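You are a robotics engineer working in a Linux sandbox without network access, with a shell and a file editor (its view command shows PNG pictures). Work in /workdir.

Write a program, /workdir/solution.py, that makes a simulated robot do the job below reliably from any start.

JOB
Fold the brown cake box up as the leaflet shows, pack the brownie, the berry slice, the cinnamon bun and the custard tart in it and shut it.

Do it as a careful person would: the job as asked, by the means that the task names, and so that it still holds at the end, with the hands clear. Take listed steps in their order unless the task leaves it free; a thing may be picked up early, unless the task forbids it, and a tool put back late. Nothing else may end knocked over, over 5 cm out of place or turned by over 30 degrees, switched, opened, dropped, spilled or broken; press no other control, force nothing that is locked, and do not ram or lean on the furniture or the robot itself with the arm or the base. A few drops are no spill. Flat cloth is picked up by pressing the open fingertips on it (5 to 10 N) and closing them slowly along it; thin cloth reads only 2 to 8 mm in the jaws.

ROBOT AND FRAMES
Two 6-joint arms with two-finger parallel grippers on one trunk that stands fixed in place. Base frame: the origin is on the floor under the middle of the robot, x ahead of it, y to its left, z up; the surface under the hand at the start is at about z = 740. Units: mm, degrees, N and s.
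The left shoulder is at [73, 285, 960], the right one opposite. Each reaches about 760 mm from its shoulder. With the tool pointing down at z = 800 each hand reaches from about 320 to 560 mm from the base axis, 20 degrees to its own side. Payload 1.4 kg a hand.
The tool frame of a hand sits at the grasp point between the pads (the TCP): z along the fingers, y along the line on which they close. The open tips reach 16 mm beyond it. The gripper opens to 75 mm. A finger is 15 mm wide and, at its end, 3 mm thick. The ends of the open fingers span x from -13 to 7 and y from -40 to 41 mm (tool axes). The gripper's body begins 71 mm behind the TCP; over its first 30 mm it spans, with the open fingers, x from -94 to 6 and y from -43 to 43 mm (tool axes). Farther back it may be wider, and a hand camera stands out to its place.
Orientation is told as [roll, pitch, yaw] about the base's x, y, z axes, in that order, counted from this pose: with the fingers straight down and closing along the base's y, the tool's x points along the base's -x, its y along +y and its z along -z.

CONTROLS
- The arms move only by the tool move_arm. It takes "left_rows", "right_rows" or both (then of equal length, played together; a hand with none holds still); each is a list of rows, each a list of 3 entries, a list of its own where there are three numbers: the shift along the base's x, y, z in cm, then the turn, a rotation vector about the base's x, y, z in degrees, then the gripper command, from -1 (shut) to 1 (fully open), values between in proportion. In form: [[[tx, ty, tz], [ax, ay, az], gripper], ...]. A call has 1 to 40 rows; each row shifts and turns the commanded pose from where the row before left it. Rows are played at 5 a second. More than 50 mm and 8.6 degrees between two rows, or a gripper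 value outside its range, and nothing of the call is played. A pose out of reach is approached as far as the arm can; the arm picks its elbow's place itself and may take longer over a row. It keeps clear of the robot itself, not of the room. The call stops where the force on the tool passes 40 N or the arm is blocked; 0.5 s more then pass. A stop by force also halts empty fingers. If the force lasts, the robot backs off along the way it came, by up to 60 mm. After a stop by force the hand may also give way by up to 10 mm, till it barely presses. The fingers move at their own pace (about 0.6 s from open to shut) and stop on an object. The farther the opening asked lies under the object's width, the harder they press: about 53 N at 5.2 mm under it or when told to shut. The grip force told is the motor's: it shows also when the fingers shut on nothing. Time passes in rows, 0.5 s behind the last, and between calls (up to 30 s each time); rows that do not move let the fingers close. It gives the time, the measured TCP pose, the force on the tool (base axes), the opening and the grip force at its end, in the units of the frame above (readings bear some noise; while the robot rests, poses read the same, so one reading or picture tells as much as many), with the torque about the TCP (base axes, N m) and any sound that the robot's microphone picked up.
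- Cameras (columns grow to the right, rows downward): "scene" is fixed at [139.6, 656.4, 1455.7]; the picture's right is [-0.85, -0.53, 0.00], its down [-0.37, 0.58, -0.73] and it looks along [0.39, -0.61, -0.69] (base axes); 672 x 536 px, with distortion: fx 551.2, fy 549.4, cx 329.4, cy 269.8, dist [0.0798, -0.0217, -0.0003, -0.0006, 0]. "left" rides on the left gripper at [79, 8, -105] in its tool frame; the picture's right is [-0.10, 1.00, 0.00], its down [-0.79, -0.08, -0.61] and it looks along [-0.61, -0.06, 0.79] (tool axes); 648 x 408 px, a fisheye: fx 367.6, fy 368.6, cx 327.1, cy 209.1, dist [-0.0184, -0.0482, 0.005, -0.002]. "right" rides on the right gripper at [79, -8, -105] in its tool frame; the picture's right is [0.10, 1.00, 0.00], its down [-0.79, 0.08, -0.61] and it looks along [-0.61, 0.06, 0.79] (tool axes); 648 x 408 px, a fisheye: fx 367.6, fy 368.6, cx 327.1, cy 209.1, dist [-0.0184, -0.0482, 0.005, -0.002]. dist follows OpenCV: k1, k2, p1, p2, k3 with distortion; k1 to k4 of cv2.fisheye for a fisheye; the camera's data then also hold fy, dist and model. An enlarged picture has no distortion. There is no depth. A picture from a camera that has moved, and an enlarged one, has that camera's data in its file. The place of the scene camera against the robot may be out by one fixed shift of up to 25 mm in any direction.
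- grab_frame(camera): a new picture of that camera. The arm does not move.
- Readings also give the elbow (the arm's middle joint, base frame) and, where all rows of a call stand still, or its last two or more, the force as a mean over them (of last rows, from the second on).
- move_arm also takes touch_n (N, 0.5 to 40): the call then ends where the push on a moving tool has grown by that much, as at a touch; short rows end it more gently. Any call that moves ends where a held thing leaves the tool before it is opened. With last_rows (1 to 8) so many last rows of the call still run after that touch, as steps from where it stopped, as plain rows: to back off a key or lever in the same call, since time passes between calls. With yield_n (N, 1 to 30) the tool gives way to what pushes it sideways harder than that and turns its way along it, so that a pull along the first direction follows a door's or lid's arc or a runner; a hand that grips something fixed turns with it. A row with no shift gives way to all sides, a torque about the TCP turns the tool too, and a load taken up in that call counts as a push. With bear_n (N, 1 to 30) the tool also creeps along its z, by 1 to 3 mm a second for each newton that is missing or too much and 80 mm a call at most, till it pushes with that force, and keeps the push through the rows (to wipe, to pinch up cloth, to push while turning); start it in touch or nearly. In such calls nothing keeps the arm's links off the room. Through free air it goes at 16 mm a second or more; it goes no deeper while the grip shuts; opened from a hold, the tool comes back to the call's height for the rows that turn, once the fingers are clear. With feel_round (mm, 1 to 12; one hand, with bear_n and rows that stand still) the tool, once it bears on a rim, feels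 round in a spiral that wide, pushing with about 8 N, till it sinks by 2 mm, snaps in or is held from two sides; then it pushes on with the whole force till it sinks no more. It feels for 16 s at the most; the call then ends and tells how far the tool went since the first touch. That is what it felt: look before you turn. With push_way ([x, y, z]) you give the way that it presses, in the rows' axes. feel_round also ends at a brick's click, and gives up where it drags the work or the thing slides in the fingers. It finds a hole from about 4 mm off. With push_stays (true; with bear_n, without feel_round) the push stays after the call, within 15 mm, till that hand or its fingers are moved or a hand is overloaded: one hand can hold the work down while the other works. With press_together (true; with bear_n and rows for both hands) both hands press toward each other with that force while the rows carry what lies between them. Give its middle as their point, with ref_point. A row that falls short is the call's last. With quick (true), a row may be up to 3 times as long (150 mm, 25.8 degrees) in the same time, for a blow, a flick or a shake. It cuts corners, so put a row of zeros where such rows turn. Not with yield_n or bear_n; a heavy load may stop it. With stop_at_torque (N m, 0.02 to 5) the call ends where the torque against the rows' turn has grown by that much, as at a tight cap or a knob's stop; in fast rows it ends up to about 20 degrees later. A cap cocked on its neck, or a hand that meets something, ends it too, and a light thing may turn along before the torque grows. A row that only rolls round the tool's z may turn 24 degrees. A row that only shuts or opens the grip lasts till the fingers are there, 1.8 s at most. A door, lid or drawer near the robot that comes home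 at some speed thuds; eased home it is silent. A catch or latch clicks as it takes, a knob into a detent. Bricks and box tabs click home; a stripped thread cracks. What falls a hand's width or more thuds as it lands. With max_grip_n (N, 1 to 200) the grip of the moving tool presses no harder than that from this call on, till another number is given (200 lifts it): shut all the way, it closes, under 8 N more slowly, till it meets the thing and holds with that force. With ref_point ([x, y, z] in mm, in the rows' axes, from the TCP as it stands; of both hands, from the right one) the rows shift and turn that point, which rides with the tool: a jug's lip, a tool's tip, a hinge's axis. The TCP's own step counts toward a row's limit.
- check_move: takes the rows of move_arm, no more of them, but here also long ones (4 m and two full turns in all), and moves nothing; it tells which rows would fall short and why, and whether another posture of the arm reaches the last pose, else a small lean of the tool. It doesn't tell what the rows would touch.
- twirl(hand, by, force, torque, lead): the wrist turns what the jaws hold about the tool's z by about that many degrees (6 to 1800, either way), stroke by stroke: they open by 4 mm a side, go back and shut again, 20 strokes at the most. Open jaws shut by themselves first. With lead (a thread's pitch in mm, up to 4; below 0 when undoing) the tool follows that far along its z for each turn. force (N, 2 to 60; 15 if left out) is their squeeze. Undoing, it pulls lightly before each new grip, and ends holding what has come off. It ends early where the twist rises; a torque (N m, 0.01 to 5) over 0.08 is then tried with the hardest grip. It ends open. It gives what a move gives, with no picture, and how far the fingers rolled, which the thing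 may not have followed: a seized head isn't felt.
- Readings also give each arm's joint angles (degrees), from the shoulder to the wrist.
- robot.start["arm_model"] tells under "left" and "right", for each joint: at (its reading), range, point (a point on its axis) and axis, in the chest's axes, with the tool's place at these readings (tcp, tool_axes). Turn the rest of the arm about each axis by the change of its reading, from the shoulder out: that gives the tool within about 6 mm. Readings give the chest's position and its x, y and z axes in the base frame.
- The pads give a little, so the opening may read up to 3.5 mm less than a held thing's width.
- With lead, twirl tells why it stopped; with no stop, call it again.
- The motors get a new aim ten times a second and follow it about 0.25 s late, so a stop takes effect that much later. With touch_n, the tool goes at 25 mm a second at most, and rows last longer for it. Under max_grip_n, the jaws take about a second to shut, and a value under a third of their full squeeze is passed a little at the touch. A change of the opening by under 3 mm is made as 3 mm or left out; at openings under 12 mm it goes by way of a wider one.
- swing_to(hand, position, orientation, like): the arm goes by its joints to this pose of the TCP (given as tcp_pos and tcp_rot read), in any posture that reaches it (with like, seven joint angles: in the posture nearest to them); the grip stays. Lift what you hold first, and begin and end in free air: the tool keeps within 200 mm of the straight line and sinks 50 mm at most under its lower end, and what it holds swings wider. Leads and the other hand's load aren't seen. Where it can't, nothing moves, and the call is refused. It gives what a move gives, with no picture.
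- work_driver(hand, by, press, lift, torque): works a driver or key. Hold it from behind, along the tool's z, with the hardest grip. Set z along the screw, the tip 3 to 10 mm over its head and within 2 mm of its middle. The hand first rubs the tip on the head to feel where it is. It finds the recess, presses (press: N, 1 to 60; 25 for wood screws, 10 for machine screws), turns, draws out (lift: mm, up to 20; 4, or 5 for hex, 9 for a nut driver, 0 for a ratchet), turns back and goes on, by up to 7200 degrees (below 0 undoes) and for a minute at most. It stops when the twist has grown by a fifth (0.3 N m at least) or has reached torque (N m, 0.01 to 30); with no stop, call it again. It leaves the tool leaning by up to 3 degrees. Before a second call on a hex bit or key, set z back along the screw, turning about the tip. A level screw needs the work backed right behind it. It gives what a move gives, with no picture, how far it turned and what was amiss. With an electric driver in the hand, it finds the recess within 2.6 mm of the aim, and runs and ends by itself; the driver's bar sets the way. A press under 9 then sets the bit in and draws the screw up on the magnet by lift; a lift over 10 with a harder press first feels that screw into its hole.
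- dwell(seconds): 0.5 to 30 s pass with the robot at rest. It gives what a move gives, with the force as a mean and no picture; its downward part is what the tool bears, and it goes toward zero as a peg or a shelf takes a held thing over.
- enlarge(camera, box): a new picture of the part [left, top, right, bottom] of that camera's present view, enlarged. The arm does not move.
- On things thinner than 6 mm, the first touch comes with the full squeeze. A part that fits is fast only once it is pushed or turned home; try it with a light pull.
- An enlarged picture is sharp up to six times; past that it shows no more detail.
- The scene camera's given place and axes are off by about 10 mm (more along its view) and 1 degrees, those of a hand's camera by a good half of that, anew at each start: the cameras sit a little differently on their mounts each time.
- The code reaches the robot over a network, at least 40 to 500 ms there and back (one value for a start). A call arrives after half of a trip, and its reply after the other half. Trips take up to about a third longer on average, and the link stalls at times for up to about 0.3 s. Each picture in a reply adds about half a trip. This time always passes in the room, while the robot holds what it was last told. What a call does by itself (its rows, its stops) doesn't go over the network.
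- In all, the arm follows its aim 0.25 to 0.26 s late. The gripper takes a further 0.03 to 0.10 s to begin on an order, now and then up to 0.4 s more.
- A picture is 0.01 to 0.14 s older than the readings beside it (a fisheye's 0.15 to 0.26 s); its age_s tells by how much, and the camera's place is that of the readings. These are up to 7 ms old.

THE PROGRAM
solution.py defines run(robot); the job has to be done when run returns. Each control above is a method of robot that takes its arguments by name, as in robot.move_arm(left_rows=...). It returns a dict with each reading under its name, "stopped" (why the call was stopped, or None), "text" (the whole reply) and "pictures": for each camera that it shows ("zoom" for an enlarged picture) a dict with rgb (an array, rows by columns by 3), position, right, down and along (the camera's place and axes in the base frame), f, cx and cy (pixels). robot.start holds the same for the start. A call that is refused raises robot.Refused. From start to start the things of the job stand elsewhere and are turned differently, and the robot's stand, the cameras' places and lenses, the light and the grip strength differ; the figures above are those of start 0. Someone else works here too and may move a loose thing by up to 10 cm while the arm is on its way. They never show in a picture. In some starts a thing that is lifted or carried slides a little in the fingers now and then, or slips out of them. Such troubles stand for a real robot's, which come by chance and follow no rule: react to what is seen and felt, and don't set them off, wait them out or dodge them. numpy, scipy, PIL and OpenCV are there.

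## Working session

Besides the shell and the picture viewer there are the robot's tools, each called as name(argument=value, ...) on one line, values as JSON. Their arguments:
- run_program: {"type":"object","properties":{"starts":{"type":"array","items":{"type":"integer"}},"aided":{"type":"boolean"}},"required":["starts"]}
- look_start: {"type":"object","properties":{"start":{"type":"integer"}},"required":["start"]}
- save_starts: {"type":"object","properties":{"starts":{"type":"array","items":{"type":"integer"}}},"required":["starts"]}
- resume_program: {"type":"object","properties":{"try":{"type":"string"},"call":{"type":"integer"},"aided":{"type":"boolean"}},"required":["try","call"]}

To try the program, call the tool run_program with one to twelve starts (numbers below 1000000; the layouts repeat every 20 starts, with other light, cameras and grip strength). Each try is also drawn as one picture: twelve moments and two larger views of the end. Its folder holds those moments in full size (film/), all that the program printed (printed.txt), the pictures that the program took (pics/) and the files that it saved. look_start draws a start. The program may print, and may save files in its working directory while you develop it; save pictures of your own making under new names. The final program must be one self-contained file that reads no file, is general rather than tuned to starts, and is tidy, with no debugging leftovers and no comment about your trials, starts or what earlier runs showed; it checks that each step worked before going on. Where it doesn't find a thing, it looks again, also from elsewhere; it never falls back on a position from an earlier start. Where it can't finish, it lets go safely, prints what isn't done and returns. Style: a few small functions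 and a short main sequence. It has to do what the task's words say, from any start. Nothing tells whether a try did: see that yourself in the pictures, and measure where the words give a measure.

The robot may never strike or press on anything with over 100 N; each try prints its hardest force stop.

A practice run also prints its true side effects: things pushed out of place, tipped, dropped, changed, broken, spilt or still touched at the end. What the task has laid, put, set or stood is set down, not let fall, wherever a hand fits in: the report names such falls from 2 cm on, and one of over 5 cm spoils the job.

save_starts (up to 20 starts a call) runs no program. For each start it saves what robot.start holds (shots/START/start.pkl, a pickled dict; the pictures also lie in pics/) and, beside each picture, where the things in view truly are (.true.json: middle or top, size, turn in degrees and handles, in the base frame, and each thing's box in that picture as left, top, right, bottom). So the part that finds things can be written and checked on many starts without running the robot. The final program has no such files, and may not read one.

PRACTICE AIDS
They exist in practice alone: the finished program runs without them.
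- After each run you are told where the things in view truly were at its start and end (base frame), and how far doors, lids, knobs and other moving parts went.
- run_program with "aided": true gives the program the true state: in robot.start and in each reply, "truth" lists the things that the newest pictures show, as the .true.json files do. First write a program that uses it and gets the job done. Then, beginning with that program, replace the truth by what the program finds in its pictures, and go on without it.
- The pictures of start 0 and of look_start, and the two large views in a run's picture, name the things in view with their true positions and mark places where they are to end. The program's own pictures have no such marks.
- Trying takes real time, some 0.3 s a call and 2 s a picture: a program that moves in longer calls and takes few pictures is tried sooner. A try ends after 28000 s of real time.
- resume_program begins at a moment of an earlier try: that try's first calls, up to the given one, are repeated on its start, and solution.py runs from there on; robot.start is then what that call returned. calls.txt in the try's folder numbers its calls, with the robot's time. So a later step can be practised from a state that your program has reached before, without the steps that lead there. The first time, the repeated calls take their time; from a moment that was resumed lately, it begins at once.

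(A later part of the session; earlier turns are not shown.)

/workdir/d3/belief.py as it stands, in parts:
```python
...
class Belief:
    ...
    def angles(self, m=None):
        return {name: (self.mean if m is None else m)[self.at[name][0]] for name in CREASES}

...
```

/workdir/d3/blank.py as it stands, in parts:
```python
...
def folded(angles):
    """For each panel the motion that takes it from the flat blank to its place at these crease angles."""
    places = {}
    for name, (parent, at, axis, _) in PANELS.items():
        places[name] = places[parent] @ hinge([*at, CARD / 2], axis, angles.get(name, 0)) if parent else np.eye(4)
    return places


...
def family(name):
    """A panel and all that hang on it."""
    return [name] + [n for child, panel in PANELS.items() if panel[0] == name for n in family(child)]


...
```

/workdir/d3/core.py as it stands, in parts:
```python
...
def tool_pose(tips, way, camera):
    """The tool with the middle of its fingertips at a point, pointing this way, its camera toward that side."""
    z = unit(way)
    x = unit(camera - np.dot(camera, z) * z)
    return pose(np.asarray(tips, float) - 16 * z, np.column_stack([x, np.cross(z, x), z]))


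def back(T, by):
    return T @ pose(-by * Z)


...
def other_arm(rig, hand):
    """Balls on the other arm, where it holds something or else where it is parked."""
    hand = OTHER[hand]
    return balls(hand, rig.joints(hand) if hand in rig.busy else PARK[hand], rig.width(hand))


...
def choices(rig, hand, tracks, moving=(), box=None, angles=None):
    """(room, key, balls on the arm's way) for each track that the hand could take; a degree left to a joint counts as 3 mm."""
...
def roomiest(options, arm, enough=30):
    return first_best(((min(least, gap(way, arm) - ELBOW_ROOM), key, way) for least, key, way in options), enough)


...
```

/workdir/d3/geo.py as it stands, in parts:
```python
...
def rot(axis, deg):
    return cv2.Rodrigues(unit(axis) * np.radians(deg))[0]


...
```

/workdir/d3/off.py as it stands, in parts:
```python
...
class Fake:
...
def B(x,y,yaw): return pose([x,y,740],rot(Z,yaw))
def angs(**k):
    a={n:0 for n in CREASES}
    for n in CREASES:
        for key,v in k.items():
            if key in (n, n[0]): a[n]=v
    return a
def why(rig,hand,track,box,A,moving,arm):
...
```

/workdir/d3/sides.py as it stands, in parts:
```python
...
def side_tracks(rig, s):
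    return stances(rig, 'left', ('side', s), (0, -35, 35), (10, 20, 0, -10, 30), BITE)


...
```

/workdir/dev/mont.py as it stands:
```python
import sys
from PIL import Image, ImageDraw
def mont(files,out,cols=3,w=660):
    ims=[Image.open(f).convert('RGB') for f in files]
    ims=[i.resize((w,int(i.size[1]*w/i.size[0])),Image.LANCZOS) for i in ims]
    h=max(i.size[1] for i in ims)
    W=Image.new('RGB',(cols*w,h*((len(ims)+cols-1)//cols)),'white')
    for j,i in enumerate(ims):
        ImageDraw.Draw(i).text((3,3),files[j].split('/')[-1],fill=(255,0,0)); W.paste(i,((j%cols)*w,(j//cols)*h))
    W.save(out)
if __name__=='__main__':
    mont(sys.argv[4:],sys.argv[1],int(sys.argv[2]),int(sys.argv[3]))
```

run_program(starts=[21,24,27,33], aided=true)

```text
start 21: the program ran to its end; ended at 453 s after 256 calls; force stops 0; side effects: none; picture: runs/071_start21/film.png
truly, at the start (base frame, mm): brown cake box middle [342.0, 42.0, 741.0], turned 4.0 degrees; brownie middle [450.0, -200.0, 759.0], turned 31.0 degrees; brown cake box inside top [342.0, 44.0, 743.0], turned 4.0 degrees; berry slice middle [529.0, -158.0, 759.0], turned 25.0 degrees; cinnamon bun middle [495.0, -283.0, 761.0], turned 48.0 degrees; custard tart middle [572.0, -240.0, 759.0], turned 28.0 degrees; brown cake box left side middle [230.0, 34.0, 741.0], turned to -0.0 degrees (shut 90.0, open 0.0); brown cake box left front ear middle [239.0, -83.0, 741.0], turned to -0.0 degrees (shut 90.0, open 0.0); brown cake box left back ear middle [222.0, 151.0, 741.0], turned to 0.0 degrees (shut 90.0, open 0.0); brown cake box front wall middle [351.0, -75.0, 741.0], turned to -0.0 degrees (shut 90.0, open 0.0); brown cake box back wall middle [334.0, 159.0, 741.0],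 turned to -0.0 degrees (shut 90.0, open 0.0); brown cake box inner wall middle [355.0, -132.0, 741.0], turned to 0.0 degrees (shut 90.0, open 0.0); brown cake box wall top middle [353.0, -104.0, 741.0], turned to -0.0 degrees (shut 90.0, open 0.0); brown cake box right side middle [454.0, 50.0, 741.0], turned to 0.0 degrees (shut 90.0, open 0.0); serving slate middle [512.0, -220.0, 744.0], turned 28.0 degrees; brown cake box right front ear middle [463.0, -67.0, 741.0], turned to -0.0 degrees (shut 90.0, open 0.0)
truly, at the end (base frame, mm): brown cake box middle [327.0, 48.0, 742.0], turned -4.0 degrees; brownie middle [450.0, -200.0, 759.0], turned 31.0 degrees; brown cake box inside top [327.0, 50.0, 743.0], turned -4.0 degrees; berry slice middle [529.0, -158.0, 759.0], turned 25.0 degrees; cinnamon bun middle [495.0, -283.0, 761.0], turned 48.0 degrees; custard tart middle [572.0, -240.0, 759.0], turned 28.0 degrees; brown cake box left front ear middle [207.0, -62.0, 742.0], turned to 0.0 degrees (shut 90.0, open 0.0); brown cake box front wall middle [319.0, -69.0, 742.0], turned to 0.0 degrees (shut 90.0, open 0.0); brown cake box left side middle [215.0, 55.0, 742.0], turned to 0.0 degrees (shut 90.0, open 0.0); brown cake box wall top middle [317.0, -98.0, 742.0], turned to -0.0 degrees (shut 90.0, open 0.0); brown cake box inner wall middle [315.0, -126.0, 742.0], turned to -0.0 degrees (shut 90.0, open 0.0); brown cake box right front ear middle [410.0, -75.0, 767.0], turned to -3.0 degrees (shut 90.0, open 0.0); brown cake box right side middle [416.0, 42.0, 767.0], turned to 83.3 degrees (shut 90.0, open 0.0); brown cake box left back ear middle [223.0, 172.0, 742.0], turned to 0.0 degrees (shut 90.0, open 0.0); brown cake box back wall middle [335.0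, 165.0, 741.0], turned to -0.0 degrees (shut 90.0, open 0.0); brown cake box right back ear middle [425.0, 158.0, 767.0], turned to -3.0 degrees (shut 90.0, open 0.0)
truly, parts that move: brown cake box left side turns from 90 (shut) to 0 (open) degrees: -0 at the start, -0 to -0 on the way, 0 at the end; brown cake box left front ear turns from 90 (shut) to 0 (open) degrees: -0 at the start, -0 to 0.1 on the way, 0 at the end; brown cake box left back ear turns from 90 (shut) to 0 (open) degrees: 0 at the start, 0 to 0.1 on the way, 0 at the end; brown cake box front wall turns from 90 (shut) to 0 (open) degrees: -0 at the start, -0 to 0.1 on the way, 0 at the end; brown cake box back wall turns from 90 (shut) to 0 (open) degrees: -0 at the start, -0 to 0.1 on the way, -0 at the end; brown cake box inner wall turns from 90 (shut) to 0 (open) degrees: 0 at the start, 0 to 0 on the way, -0 at the end; brown cake box wall top turns from 90 (shut) to 0 (open) degrees: -0 at the start, -0 to -0 on the way, -0 at the end; brown cake box right side turns from 90 (shut) to 0 (open) degrees: 0 at the start, 0 to 142 on the way, 83.3 at the end
== mark a call 0 0s T[342 42 741 4.0 ]
edge 224.0 slate [ 513.  -212.8   31. ] 2 (True, True, True, True, True) B[340 44 739.5 5.1 ]
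  room 35 (0, 1, 10)
  bite -0: 27 40 50 24 24 24 24
     B[334 45 739.2 3.6 side+=23] T[337 44 742 3.0 side+=24]
  bite 23: 51 66 74 36 36 36 36
     B[322 50 738.6 2.0 side+=34] T[325 46 742 1.0 side+=36]
  bite 36: 60 74 83 84 83 83 83
     B[321 50 738.2 0.6 side+=47] T[323 48 742 0.0 side+=46]
  bite 47: 74 88 100 111 118 122 128
     B[323 51 737.8 0.1 side+=69] T[326 47 742 -1.0 side+=69]
  bite 69: 95 110 121 127 132 132/141(-24,23;1,-19) 133/144(-25,21;-3,-13) 134/153(-27,17;-5,-14) 135/158(-27,14;-3,-21)
     B[323 51 737.4 -0.6 side+=79] T[324 47 742 -1.0 side+=79]
  bite 79: 103 118 124 127 134 134/140(-26,25;-1,-13) 134/144(-27,23;-4,-12) 137/152(-30,19;-4,-12) 141/160(-33,16;-2,-20)
     B[319 51 737.1 -0.9 side+=82] T[320 48 742 -2.0 side+=82 ear+-=-2 ear++=-2]
  bite 82: 114 121 127 136 136/141(-26,25;4,-24) 137/144(-27,23;-0,-17) 139/151(-28,18;-5,-14) 142/156(-28,15;-3,-22)
     B[321 50 736.9 -1.1 ear+-=-2] T[323 48 742 -2.0 ]
  bite 83: 114 120 126 132 132/139(-26,25;-1,-14) 133/142(-26,23;-4,-12) 135/153(-29,18;-4,-15) 136/158(-29,15;-4,-20)
     B[318 51 736.8 -1.6 ear++=-3] T[319 48 742 -2.0 ]
  bite 83: 115 122 128 137 137/141(-27,25;7,-26) 138/146(-28,22;3,-23) 139/151(-28,18;-2,-19) 141/156(-28,15;-3,-22)
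     B[320 48 736.7 -2.0 ear+-=-4] T[321 48 742 -2.0 ]
  bite 84: 100 116 120 125 131 131/138(-25,26;4,-23) 131/142(-27,24;-2,-17) 133/152(-30,19;-5,-14) 134/158(-30,16;-4,-22)
     B[321 51 736.6 -2.4 ] T[322 48 742 -3.0 ]
  bite 83: 113 120 127 134 134/138(-25,26;6,-27) 135/144(-26,22;-1,-18) 136/149(-25,18;-4,-15) 137/155(-25,14;-2,-24) 137/164(-26,11;-4,-27)
     B[324 48 736.5 -2.9 ] T[327 48 742 -3.0 ]
  bite 84: 113 120 126 135 135/143(-27,24;1,-20) 136/148(-29,22;-4,-14) 138/154(-30,18;-5,-13) 141/159(-31,15;-3,-21)
     B[324 48 736.4 -3.3 ] T[327 48 742 -4.0 ]
CRASH Trouble('could not raise a side wall') [('raise_sides', 1181), ('until', 1026)] T[327 48 742 -4.0 ]

start 24: the program ran to its end; ended at 483 s after 271 calls; force stops 0; side effects: none; picture: runs/071_start24/film.png
truly, at the start (base frame, mm): brown cake box middle [300.0, 149.0, 741.0], turned 22.0 degrees; brownie middle [419.0, -92.0, 759.0], turned -3.0 degrees; brown cake box inside top [299.0, 151.0, 743.0], turned 22.0 degrees; berry slice middle [508.0, -101.0, 759.0], turned -9.0 degrees; cinnamon bun middle [410.0, -186.0, 761.0], turned 14.0 degrees; custard tart middle [498.0, -193.0, 759.0], turned -6.0 degrees; brown cake box left side middle [196.0, 107.0, 741.0], turned to 0.0 degrees (shut 90.0, open 0.0); brown cake box left front ear middle [240.0, -2.0, 741.0], turned to -0.0 degrees (shut 90.0, open 0.0); brown cake box front wall middle [344.0, 40.0, 741.0], turned to -0.0 degrees (shut 90.0, open 0.0); brown cake box inner wall middle [365.0, -13.0, 741.0], turned to -0.0 degrees (shut 90.0, open 0.0); brown cake box wall top middle [354.0, 13.0, 741.0], turned to -0.0 degrees (shut 90.0, open 0.0); serving slate middle [459.0, -143.0, 744.0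], turned -6.0 degrees; brown cake box left back ear middle [153.0, 216.0, 741.0], turned to 0.0 degrees (shut 90.0, open 0.0); brown cake box back wall middle [256.0, 258.0, 741.0], turned to -0.0 degrees (shut 90.0, open 0.0); brown cake box right side middle [404.0, 191.0, 741.0], turned to 0.0 degrees (shut 90.0, open 0.0); brown cake box right front ear middle [448.0, 82.0, 741.0], turned to -0.0 degrees (shut 90.0, open 0.0)
truly, at the end (base frame, mm): brown cake box middle [349.0, 187.0, 742.0], turned -7.0 degrees; brownie middle [419.0, -92.0, 759.0], turned -3.0 degrees; brown cake box inside top [349.0, 188.0, 743.0], turned -7.0 degrees; berry slice middle [508.0, -101.0, 759.0], turned -9.0 degrees; cinnamon bun middle [410.0, -186.0, 761.0], turned 14.0 degrees; custard tart middle [498.0, -193.0, 759.0], turned -6.0 degrees; brown cake box left side middle [237.0, 201.0, 742.0], turned to 0.0 degrees (shut 90.0, open 0.0); brown cake box left back ear middle [252.0, 316.0, 742.0], turned to 0.2 degrees (shut 90.0, open 0.0); brown cake box left front ear middle [223.0, 84.0, 742.0], turned to 0.0 degrees (shut 90.0, open 0.0); brown cake box back wall middle [363.0, 303.0, 741.0], turned to -0.0 degrees (shut 90.0, open 0.0); brown cake box front wall middle [334.0, 70.0, 742.0], turned to 0.0 degrees (shut 90.0, open 0.0); brown cake box right side middle [439.0, 175.0, 767.0], turned to 79.8 degrees (shut 90.0, open 0.0); brown cake box wall top middle [330.0, 42.0, 742.0], turned to -0.0 degrees (shut 90.0, open 0.0); brown cake box right back ear middle [454.0, 291.0, 766.0], turned to -1.1 degrees (shut 90.0, open 0.0); brown cake box inner wall middle [327.0, 13.0, 742.0], turned to -0.0 degrees (shut 90.0, open 0.0); brown cake box right front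 ear middle [425.0, 59.0, 767.0], turned to -1.1 degrees (shut 90.0, open 0.0)
truly, parts that move: brown cake box left side turns from 90 (shut) to 0 (open) degrees: 0 at the start, 0 to 0 on the way, 0 at the end; brown cake box left front ear turns from 90 (shut) to 0 (open) degrees: -0 at the start, -0 to -0 on the way, 0 at the end; brown cake box front wall turns from 90 (shut) to 0 (open) degrees: -0 at the start, -0 to -0 on the way, 0 at the end; brown cake box inner wall turns from 90 (shut) to 0 (open) degrees: -0 at the start, -0 to -0 on the way, -0 at the end; brown cake box wall top turns from 90 (shut) to 0 (open) degrees: -0 at the start, -0 to -0 on the way, -0 at the end; brown cake box left back ear turns from 90 (shut) to 0 (open) degrees: 0 at the start, 0 to 0.2 on the way, 0.2 at the end; brown cake box back wall turns from 90 (shut) to 0 (open) degrees: -0 at the start, -0 to 0.1 on the way, -0 at the end; brown cake box right side turns from 90 (shut) to 0 (open) degrees: 0 at the start, 0 to 135.3 on the way, 79.8 at the end
19.4 side+=68] T[295 147 742 20.0 side+=68]
  bite 68: 91 105 116 120 125 129 129/141(-22,21;-2,-11) 129/143(-22,20;-3,-13) 129/154(-27,16;-5,-12)
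  v109 left 98/255 B[294 141 737.1 18.4 side+=76] T[282 143 742 19.0 side+=76]
  v110 left 28/205 B[347 104 737.1 -0.2 ] T[282 143 742 19.0 ]
  v112 left 97/228 B[294 140 737.1 18.3 ] T[282 143 742 19.0 ]
  v113 left 34/221 B[320 130 737.1 3.1 ] T[282 143 742 19.0 ]
     B[293 143 737.2 18.1 ] T[282 143 742 19.0 ] ear+-
  room 33 (-35, 1, 10)
  bite 75: 100 118 122 128 133 133/138(-23,24;4,-18) 133/141(-24,23;-0,-18) 134/146(-23,19;-5,-13) 135/150(-23,16;-5,-20) 135/156(-24,13;-1,-25)
  v137 left 102/259 B[294 141 736.8 18.2 side+=79] T[282 143 742 18.0 side+=80]
  v138 left 28/204 B[345 106 736.7 -0.5 ] T[282 143 742 18.0 ]
  v140 left 94/225 B[295 141 736.8 18.2 ] T[282 143 742 18.0 ]
  v141 left 51/216 B[321 145 736.7 -0.2 ] T[282 143 742 18.0 ]
     B[294 143 736.7 18.1 ] T[282 143 742 18.0 ] ear+-
  place room 24 [375. 190.  -8.]
  room 25 (0, 1, 25, 1)
  ! 253 ['left hand out of reach: row 5 (row 5: joint 4 at its end (1 is at the shoulder); short by 6.0 mm and 0.0 degrees)']
     B[369 187 736.6 -6.7 side+=77] T[355 190 742 -6.0 side+=75]
  room 31 (-35, -1, 10)
  bite 77: 100 116 120 126 130 130/139(-26,26;6,-25) 128/142(-27,25;-0,-21) 129/144(-26,22;-5,-14) 129/149(-25,18;-5,-18) 130/158(-27,14;-1,-30)
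     B[372 184 736.5 -5.7 side+=80] T[358 188 742 -6.0 side+=80]
  room 29 (-35, 1, 0)
  bite 79: 114 120 125 130 130/139(-25,25;-3,-11) 130/145(-26,22;-4,-12) 132/153(-28,18;-5,-13) 134/157(-28,15;-4,-20)
     B[368 184 736.3 -6.3 ] T[355 187 742 -6.0 ]
  room 32 (-35, 1, 10)
  bite 80: 102 117 121 126 132 132/141(-28,26;1,-15) 133/147(-30,23;-5,-11) 134/154(-32,19;-5,-13) 135/158(-32,16;-3,-20)
     B[366 184 736.1 -7.0 ] T[352 187 742 -6.0 ]
  room 30 (0, 1, 10)
  bite 80: 113 121 125 131 131/140(-25,25;9,-25) 131/146(-28,22;-2,-13) 132/153(-29,18;-5,-13) 133/159(-29,14;-3,-20)
     B[365 183 735.9 -7.2 ] T[351 187 742 -7.0 ]
  room 30 (0, -1, 10)
  bite 80: 112 119 125 130 130/143(-29,25;-2,-11) 131/147(-30,23;-4,-11) 132/154(-33,19;-5,-13) 134/159(-34,16;-5,-17)
     B[362 183 735.9 -7.4 ] T[349 186 742 -7.0 ]
  bite 80: 101 119 126 131 131/142(-28,26;8,-24) 127/145(-29,23;2,-22) 128/146(-27,21;-6,-13) 128/154(-27,16;-4,-18) 129/160(-29,13;2,-38)
     B[362 182 735.7 -7.6 ] T[349 187 742 -7.0 ]
CRASH Trouble('could not raise a side wall') [('raise_sides', 1181), ('until', 1026)] T[349 187 742 -7.0 ]

start 27: the program ran to its end; ended at 136 s after 74 calls; force stops 0; side effects: none; picture: runs/071_start27/film.png
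truly, at the start (base frame, mm): brown cake box middle [458.0, 45.0, 741.0], turned -2.0 degrees; brownie middle [534.0, -316.0, 759.0], turned -176.0 degrees; brown cake box inside top [458.0, 47.0, 743.0], turned -2.0 degrees; berry slice middle [445.0, -317.0, 759.0], turned 178.0 degrees; cinnamon bun middle [533.0, -222.0, 761.0], turned -159.0 degrees; custard tart middle [445.0, -224.0, 759.0], turned -179.0 degrees; brown cake box left side middle [346.0, 49.0, 741.0], turned to 0.0 degrees (shut 90.0, open 0.0); brown cake box left back ear middle [350.0, 165.0, 741.0], turned to 0.0 degrees (shut 90.0, open 0.0); brown cake box left front ear middle [343.0, -69.0, 741.0], turned to -0.0 degrees (shut 90.0, open 0.0); serving slate middle [489.0, -270.0, 744.0], turned -179.0 degrees; brown cake box inner wall middle [453.0, -129.0, 741.0], turned to 0.0 degrees (shut 90.0, open 0.0); brown cake box back wall middle [462.0, 163.0, 741.0], turned to -0.0 degrees (shut 90.0, open 0.0); brown cake box front wall middle [455.0, -72.0, 741.0], turned to -0.0 degrees (shut 90.0, open 0.0); brown cake box wall top middle [454.0, -101.0, 741.0], turned to -0.0 degrees (shut 90.0, open 0.0); brown cake box left lid wing middle [363.0, 281.0, 741.0], turned to 0.0 degrees (shut 90.0, open 0.0); brown cake box lid middle [465.0, 275.0, 741.0], turned to 0.0 degrees (shut 90.0, open 0.0)
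truly, at the end (base frame, mm): brown cake box middle [458.0, 45.0, 741.0], turned -2.0 degrees; brownie middle [534.0, -316.0, 759.0], turned -176.0 degrees; brown cake box inside top [458.0, 47.0, 743.0], turned -2.0 degrees; berry slice middle [445.0, -317.0, 759.0], turned 178.0 degrees; cinnamon bun middle [533.0, -222.0, 761.0], turned -159.0 degrees; custard tart middle [445.0, -224.0, 759.0], turned -179.0 degrees; brown cake box back wall middle [462.0, 163.0, 741.0], turned to -0.0 degrees (shut 90.0, open 0.0); brown cake box left back ear middle [350.0, 165.0, 741.0], turned to 0.0 degrees (shut 90.0, open 0.0); brown cake box left side middle [346.0, 49.0, 741.0], turned to 0.0 degrees (shut 90.0, open 0.0); brown cake box lid middle [465.0, 275.0, 741.0], turned to 0.0 degrees (shut 90.0, open 0.0); brown cake box right back ear middle [574.0, 159.0, 741.0], turned to 0.0 degrees (shut 90.0, open 0.0); brown cake box left lid wing middle [363.0, 281.0, 741.0], turned to 0.0 degrees (shut 90.0, open 0.0); brown cake box right side middle [570.0, 42.0, 741.0], turned to 0.0 degrees (shut 90.0, open 0.0); brown cake box right lid wing middle [567.0, 275.0, 741.0], turned to 0.0 degrees (shut 90.0, open 0.0); brown cake box front wall middle [455.0, -72.0, 741.0], turned to -0.0 degrees (shut 90.0, open 0.0); brown cake box left front ear middle [343.0, -69.0, 741.0], turned to -0.0 degrees (shut 90.0, open 0.0)
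truly, parts that move: brown cake box left side turns from 90 (shut) to 0 (open) degrees: 0 at the start, 0 to 0 on the way, 0 at the end; brown cake box left back ear turns from 90 (shut) to 0 (open) degrees: 0 at the start, 0 to 0 on the way, 0 at the end; brown cake box left front ear turns from 90 (shut) to 0 (open) degrees: -0 at the start, -0 to -0 on the way, -0 at the end; brown cake box inner wall turns from 90 (shut) to 0 (open) degrees: 0 at the start, 0 to 0 on the way, 0 at the end; brown cake box back wall turns from 90 (shut) to 0 (open) degrees: -0 at the start, -0 to -0 on the way, -0 at the end; brown cake box front wall turns from 90 (shut) to 0 (open) degrees: -0 at the start, -0 to -0 on the way, -0 at the end; brown cake box wall top turns from 90 (shut) to 0 (open) degrees: -0 at the start, -0 to -0 on the way, -0 at the end; brown cake box left lid wing turns from 90 (shut) to 0 (open) degrees: 0 at the start, 0 to 0 on the way, 0 at the end
== mark a call 0 0s T[458 45 741 -2.0 ]
edge 227.0 slate [ 485.5 -275.5   90. ] 2 (True, True, True, True, True) B[453 43 739.5 -1.5 ]
  room 6 (35, 1, 30)
Another try to raise a side wall: the left hand cannot reach [562.  72. 833.].
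  ! 44 ['left hand out of reach: row 10 (row 10: joint 4 at its end (1 is at the shoulder); short by 7.0 mm and 0.0 degrees)']
     B[452 44 739.1 -1.7 ] T[458 45 741 -2.0 ]
Another try to raise a side wall: the left hand cannot reach [562.  74. 833.].
     B[452 43 738.9 -1.6 ] T[458 45 741 -2.0 ]
Another try to raise a side wall: the left hand cannot reach [562.  73. 832.].
     B[453 42 738.9 -1.5 ] T[458 45 741 -2.0 ]
Another try to raise a side wall: the left hand cannot reach [562.  73. 833.].
     B[453 42 738.8 -1.7 ] T[458 45 741 -2.0 ]
Another try to raise a side wall: the left hand cannot reach [563.  73. 833.].
     B[452 42 738.7 -1.6 ] T[458 45 741 -2.0 ]
Another try to raise a side wall: the left hand cannot reach [563.  73. 832.].
     B[453 43 738.5 -1.4 ] T[458 45 741 -2.0 ]
Another try to raise a side wall: the left hand cannot reach [561.  74. 832.].
     B[452 42 738.5 -1.6 ] T[458 45 741 -2.0 ]
Another try to raise a side wall: the left hand cannot reach [563.  73. 833.].
     B[452 42 738.4 -1.7 ] T[458 45 741 -2.0 ]
Another try to raise a side wall: the left hand cannot reach [562.  74. 831.].
     B[452 42 738.3 -1.7 ] T[458 45 741 -2.0 ]
Another try to raise a side wall: the left hand cannot reach [563.  73. 832.].
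     B[453 42 738.3 -1.7 ] T[458 45 741 -2.0 ]
Another try to raise a side wall: the left hand cannot reach [561.  74. 833.].
     B[452 42 738.2 -1.7 ] T[458 45 741 -2.0 ]
Another try to raise a side wall: the left hand cannot reach [563.  73. 831.].
     B[452 42 738.2 -1.8 ] T[458 45 741 -2.0 ]
CRASH Trouble('could not raise a side wall') [('raise_sides', 1181), ('until', 1026)] T[458 45 741 -2.0 ]

start 33: the program ran to its end; ended at 465 s after 263 calls; force stops 0; side effects: none; picture: runs/071_start33/film.png
truly, at the start (base frame, mm): brown cake box middle [431.0, 239.0, 741.0], turned 26.0 degrees; brownie middle [615.0, -184.0, 759.0], turned 179.0 degrees; brown cake box inside top [430.0, 240.0, 743.0], turned 26.0 degrees; berry slice middle [526.0, -178.0, 759.0], turned 173.0 degrees; cinnamon bun middle [621.0, -90.0, 761.0], turned -164.0 degrees; custard tart middle [533.0, -86.0, 759.0], turned 176.0 degrees; brown cake box left side middle [330.0, 189.0, 741.0], turned to 0.0 degrees (shut 90.0, open 0.0); brown cake box left front ear middle [382.0, 84.0, 741.0], turned to -0.0 degrees (shut 90.0, open 0.0); brown cake box front wall middle [482.0, 133.0, 741.0], turned to -0.0 degrees (shut 90.0, open 0.0); brown cake box left back ear middle [279.0, 294.0, 741.0], turned to 0.0 degrees (shut 90.0, open 0.0); brown cake box wall top middle [495.0, 107.0, 741.0], turned to -0.0 degrees (shut 90.0, open 0.0); brown cake box inner wall middle [508.0, 82.0, 741.0], turned to -0.0 degrees (shut 90.0, open 0.0); serving slate middle [573.0, -135.0, 744.0], turned 176.0 degrees; brown cake box back wall middle [379.0, 344.0, 741.0], turned to -0.0 degrees (shut 90.0, open 0.0); brown cake box right side middle [532.0, 288.0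, 741.0], turned to 0.0 degrees (shut 90.0, open 0.0); brown cake box right front ear middle [583.0, 182.0, 741.0], turned to -0.0 degrees (shut 90.0, open 0.0)
truly, at the end (base frame, mm): brown cake box middle [436.0, 243.0, 742.0], turned 20.0 degrees; brownie middle [615.0, -184.0, 759.0], turned 179.0 degrees; brown cake box inside top [436.0, 244.0, 743.0], turned 20.0 degrees; berry slice middle [526.0, -178.0, 759.0], turned 173.0 degrees; cinnamon bun middle [621.0, -90.0, 761.0], turned -164.0 degrees; custard tart middle [533.0, -86.0, 759.0], turned 176.0 degrees; brown cake box left side middle [331.0, 204.0, 742.0], turned to 0.0 degrees (shut 90.0, open 0.0); brown cake box left back ear middle [291.0, 314.0, 742.0], turned to 0.1 degrees (shut 90.0, open 0.0); brown cake box left front ear middle [372.0, 94.0, 742.0], turned to 0.1 degrees (shut 90.0, open 0.0); brown cake box back wall middle [396.0, 353.0, 742.0], turned to 0.0 degrees (shut 90.0, open 0.0); brown cake box front wall middle [477.0, 133.0, 742.0], turned to 0.0 degrees (shut 90.0, open 0.0); brown cake box right side middle [521.0, 274.0, 767.0], turned to 81.4 degrees (shut 90.0, open 0.0); brown cake box wall top middle [487.0, 106.0, 742.0], turned to -0.0 degrees (shut 90.0, open 0.0); brown cake box right back ear middle [481.0, 384.0, 767.0], turned to -0.9 degrees (shut 90.0, open 0.0); brown cake box right front ear middle [562.0, 164.0, 767.0], turned to -0.9 degrees (shut 90.0, open 0.0); brown cake box inner wall middle [496.0, 79.0, 742.0], turned to -0.0 degrees (shut 90.0, open 0.0)
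truly, parts that move: brown cake box left side turns from 90 (shut) to 0 (open) degrees: 0 at the start, 0 to 0.1 on the way, 0 at the end; brown cake box left front ear turns from 90 (shut) to 0 (open) degrees: -0 at the start, -0 to 0.1 on the way, 0.1 at the end; brown cake box front wall turns from 90 (shut) to 0 (open) degrees: -0 at the start, -0 to 0.2 on the way, 0 at the end; brown cake box left back ear turns from 90 (shut) to 0 (open) degrees: 0 at the start, 0 to 0.1 on the way, 0.1 at the end; brown cake box wall top turns from 90 (shut) to 0 (open) degrees: -0 at the start, -0 to -0 on the way, -0 at the end; brown cake box inner wall turns from 90 (shut) to 0 (open) degrees: -0 at the start, -0 to -0 on the way, -0 at the end; brown cake box back wall turns from 90 (shut) to 0 (open) degrees: -0 at the start, -0 to 0.1 on the way, 0 at the end; brown cake box right side turns from 90 (shut) to 0 (open) degrees: 0 at the start, 0 to 138.9 on the way, 81.4 at the end
== mark a call 0 0s T[431 239 741 26.0 ]
edge 290.0 slate [ 577.4 -137.8   86.4] 2 (True, True, True, False, True) B[435 238 740.3 26.3 ]
  room 36 (0, 1, 10)
  bite 0: 27 41 48 22 22 22 22
     B[435 240 740.4 25.6 side+=21] T[431 240 742 25.0 side+=22]
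  bite 21: 49 64 74 74 68 67 67
     B[430 242 739.8 23.9 side+=36] T[427 240 742 24.0 side+=36]
  bite 38: 64 78 91 102 109 116
     B[431 242 739.5 23.4 side+=61] T[427 241 742 23.0 side+=60]
  bite 61: 86 100 112 118 122 124 130 130/137(-18,20;-2,-13) 130/144(-20,18;-5,-11) 132/153(-23,14;-4,-13)
     B[429 241 739.1 22.9 side+=77] T[425 240 742 23.0 side+=77]
  bite 77: 101 120 123 129 136 136/139(-24,24;4,-20) 136/144(-24,21;2,-22) 138/150(-25,17;-2,-18) 139/155(-25,14;-2,-22)
     B[429 239 738.9 22.5 side+=82] T[424 239 742 23.0 side+=81]
  bite 82: 103 118 122 128 131 131/136(-24,27;7,-26) 132/141(-26,24;-1,-18) 133/146(-25,20;-5,-15) 135/153(-25,16;-4,-21) 135/161(-27,12;-1,-28)
     B[431 239 738.8 22.1 ] T[426 239 742 22.0 ]
  bite 82: 112 119 125 131 131/136(-23,26;2,-18) 131/142(-25,23;-1,-17) 132/148(-25,19;-6,-14) 134/155(-25,15;-3,-22)
     B[431 239 738.6 21.8 ] T[427 239 742 22.0 ]
  bite 82: 103 118 124 128 134 134/139(-26,26;4,-21) 134/144(-27,23;0,-17) 135/149(-27,19;-4,-15) 136/152(-26,17;-3,-19) 137/161(-28,12;-6,-23)
     B[432 239 738.4 21.6 ] T[427 240 741 22.0 ]
  bite 82: 112 119 125 135 135/141(-25,24;3,-17) 131/144(-25,22;1,-20) 132/149(-25,18;-5,-16) 134/155(-24,14;-4,-21) 134/164(-26,10;-2,-28)
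     B[436 241 738.2 21.2 ] T[432 242 742 21.0 ]
  bite 82: 114 121 128 137 137/142(-27,24;4,-19) 134/145(-27,23;-2,-16) 135/151(-28,19;-4,-15) 137/154(-27,16;-5,-18) 137/163(-29,12;-4,-23)
     B[435 241 738.1 21.1 ] T[431 241 742 21.0 ]
  bite 82: 102 117 124 127 134 134/139(-26,26;5,-21) 134/144(-27,23;-1,-17) 135/149(-27,19;-5,-14) 136/153(-26,16;-2,-23) 136/163(-28,11;-4,-27)
     B[437 241 737.9 20.7 ] T[433 242 742 21.0 ]
  bite 82: 112 120 126 132 132/138(-24,25;9,-27) 132/143(-26,23;1,-22) 134/148(-25,19;-3,-20) 135/159(-26,13;-4,-23)
     B[440 242 737.7 20.0 ] T[436 243 742 20.0 ]
CRASH Trouble('could not raise a side wall') [('raise_sides', 1181), ('until', 1026)] T[436 243 742 20.0 ]
```

```bash
cd /workdir; cat > tmp/p9.py <<'E'
import os; os.environ['MODS']='geo arm blank eye belief rig core survey carry sides flaps'
exec(open('d3/off.py').read())
rig=Fake()
box=B(453,43,-1.5); A=angs()
for s in (-1,):
    for key,tr in side_tracks(rig,s)(box,A):
        if key[0]>=0 and key[2] in (0,10,30): print(s,key,why(rig,'left',tr,box,A,(),other_arm(rig,'left')))
def overroll_tracks(most,box,angles):
    name=('side',1)
    for lean,v,c in product((0,15,-15,30,-30),(0,),(-1,1)):
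        def at(a): return box @ folded({name:a})[name] @ tool_pose([86.5+24, v, 1.5], rot(Z, lean) @ -X, c * Y)
        now=max(75,angles[name])
        yield (lean,v,c),([(back(at(now),60),56),(at(now),56)],[(at(a),0) for a in np.linspace(now,most,9)],[(at(90),40),(back(at(90),60),40)])
for near in (0,80):
  for most in (150,155):
    print(near,most,[ (p,'%.0f%s'%roomiest(choices(rig,'left',partial(overroll_tracks,most),family(('side',1)),B(*p),{**angs(),('side',1):70,('side',-1):near}),other_arm(rig,'left'))[:2]) for p in ((395,190,0),(440,190,0),(350,190,0),(395,190,-20),(395,100,0),(440,240,0))])
box=B(395,190,0);A={**angs(),('side',1):70}
for key,tr in overroll_tracks(152,box,A): print(key,why(rig,'left',tr,box,A,family(('side',1)),other_arm(rig,'left')))
E
python3 tmp/p9.py; python3 dev/mont.py tmp/a.png 2 640 runs/071_start24/v109_left.jpg runs/071_start24/v112_left.jpg
```

```text
-1 (0, -1, 10) reach -99@1.3
-1 (0, 1, 10) reach -99@1.3 j6 -33@1.0
-1 (35, -1, 10) reach -99@1.3
-1 (35, 1, 10) reach -99@1.3 j4 -59@1.1 j6 -19@1.0
-1 (0, -1, 0) reach -99@1.3
-1 (0, 1, 0) reach -99@1.3 j4 -42@1.1 j6 -21@1.0
-1 (35, -1, 0) reach -99@1.3
-1 (35, 1, 0) reach -99@1.3 j4 -28@1.1 j6 -6@1.0
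-1 (0, -1, 30) reach -99@1.3 j4 12@1.1
-1 (0, 1, 30) reach -99@1.3 j6 -67@1.0 j4 17@0.0
-1 (35, -1, 30) reach -99@1.3 j4 13@1.1
-1 (35, 1, 30) reach -99@1.3 j6 -56@1.0
0 150 [((395, 190, 0), '12(15, 0, -1)'), ((440, 190, 0), '-infNone'), ((350, 190, 0), '11(0, 0, 1)'), ((395, 190, -20), '-infNone'), ((395, 100, 0), '22(30, 0, 1)'), ((440, 240, 0), '-infNone')]
0 155 [((395, 190, 0), '-6(30, 0, -1)'), ((440, 190, 0), '-infNone'), ((350, 190, 0), '0(0, 0, 1)'), ((395, 190, -20), '-infNone'), ((395, 100, 0), '0(15, 0, -1)'), ((440, 240, 0), '-infNone')]
80 150 [((395, 190, 0), '12(15, 0, -1)'), ((440, 190, 0), '-infNone'), ((350, 190, 0), '11(0, 0, 1)'), ((395, 190, -20), '-infNone'), ((395, 100, 0), '15(30, 0, 1)'), ((440, 240, 0), '-infNone')]
80 155 [((395, 190, 0), '-6(30, 0, -1)'), ((440, 190, 0), '-infNone'), ((350, 190, 0), '-24(0, 0, 1)'), ((395, 190, -20), '-infNone'), ((395, 100, 0), '-12(15, 0, -1)'), ((440, 240, 0), '-infNone')]
(0, 0, -1) j4 -12@0.0 elbow 13@0.0 table 23@1.8
(0, 0, 1) reach -99@0.0 j4 18@0.1 table 23@1.8
(15, 0, -1) j4 4@1.8 table 12@1.8
(15, 0, 1) j4 -8@0.0 elbow 9@0.0 table 23@1.8
(-15, 0, -1) reach -99@0.0 j4 11@0.1 table 23@1.8
(-15, 0, 1) reach -99@1.0 table 12@1.8
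(30, 0, -1) table -2@1.8 card 12@0.1 j4 22@0.0
(30, 0, 1) j4 -7@1.8 table 19@1.8
(-30, 0, -1) reach -99@0.0 j4 -35@0.1 j6 -13@1.6
(-30, 0, 1) reach -99@1.0 j4 -4@2.1 table -2@1.8
```

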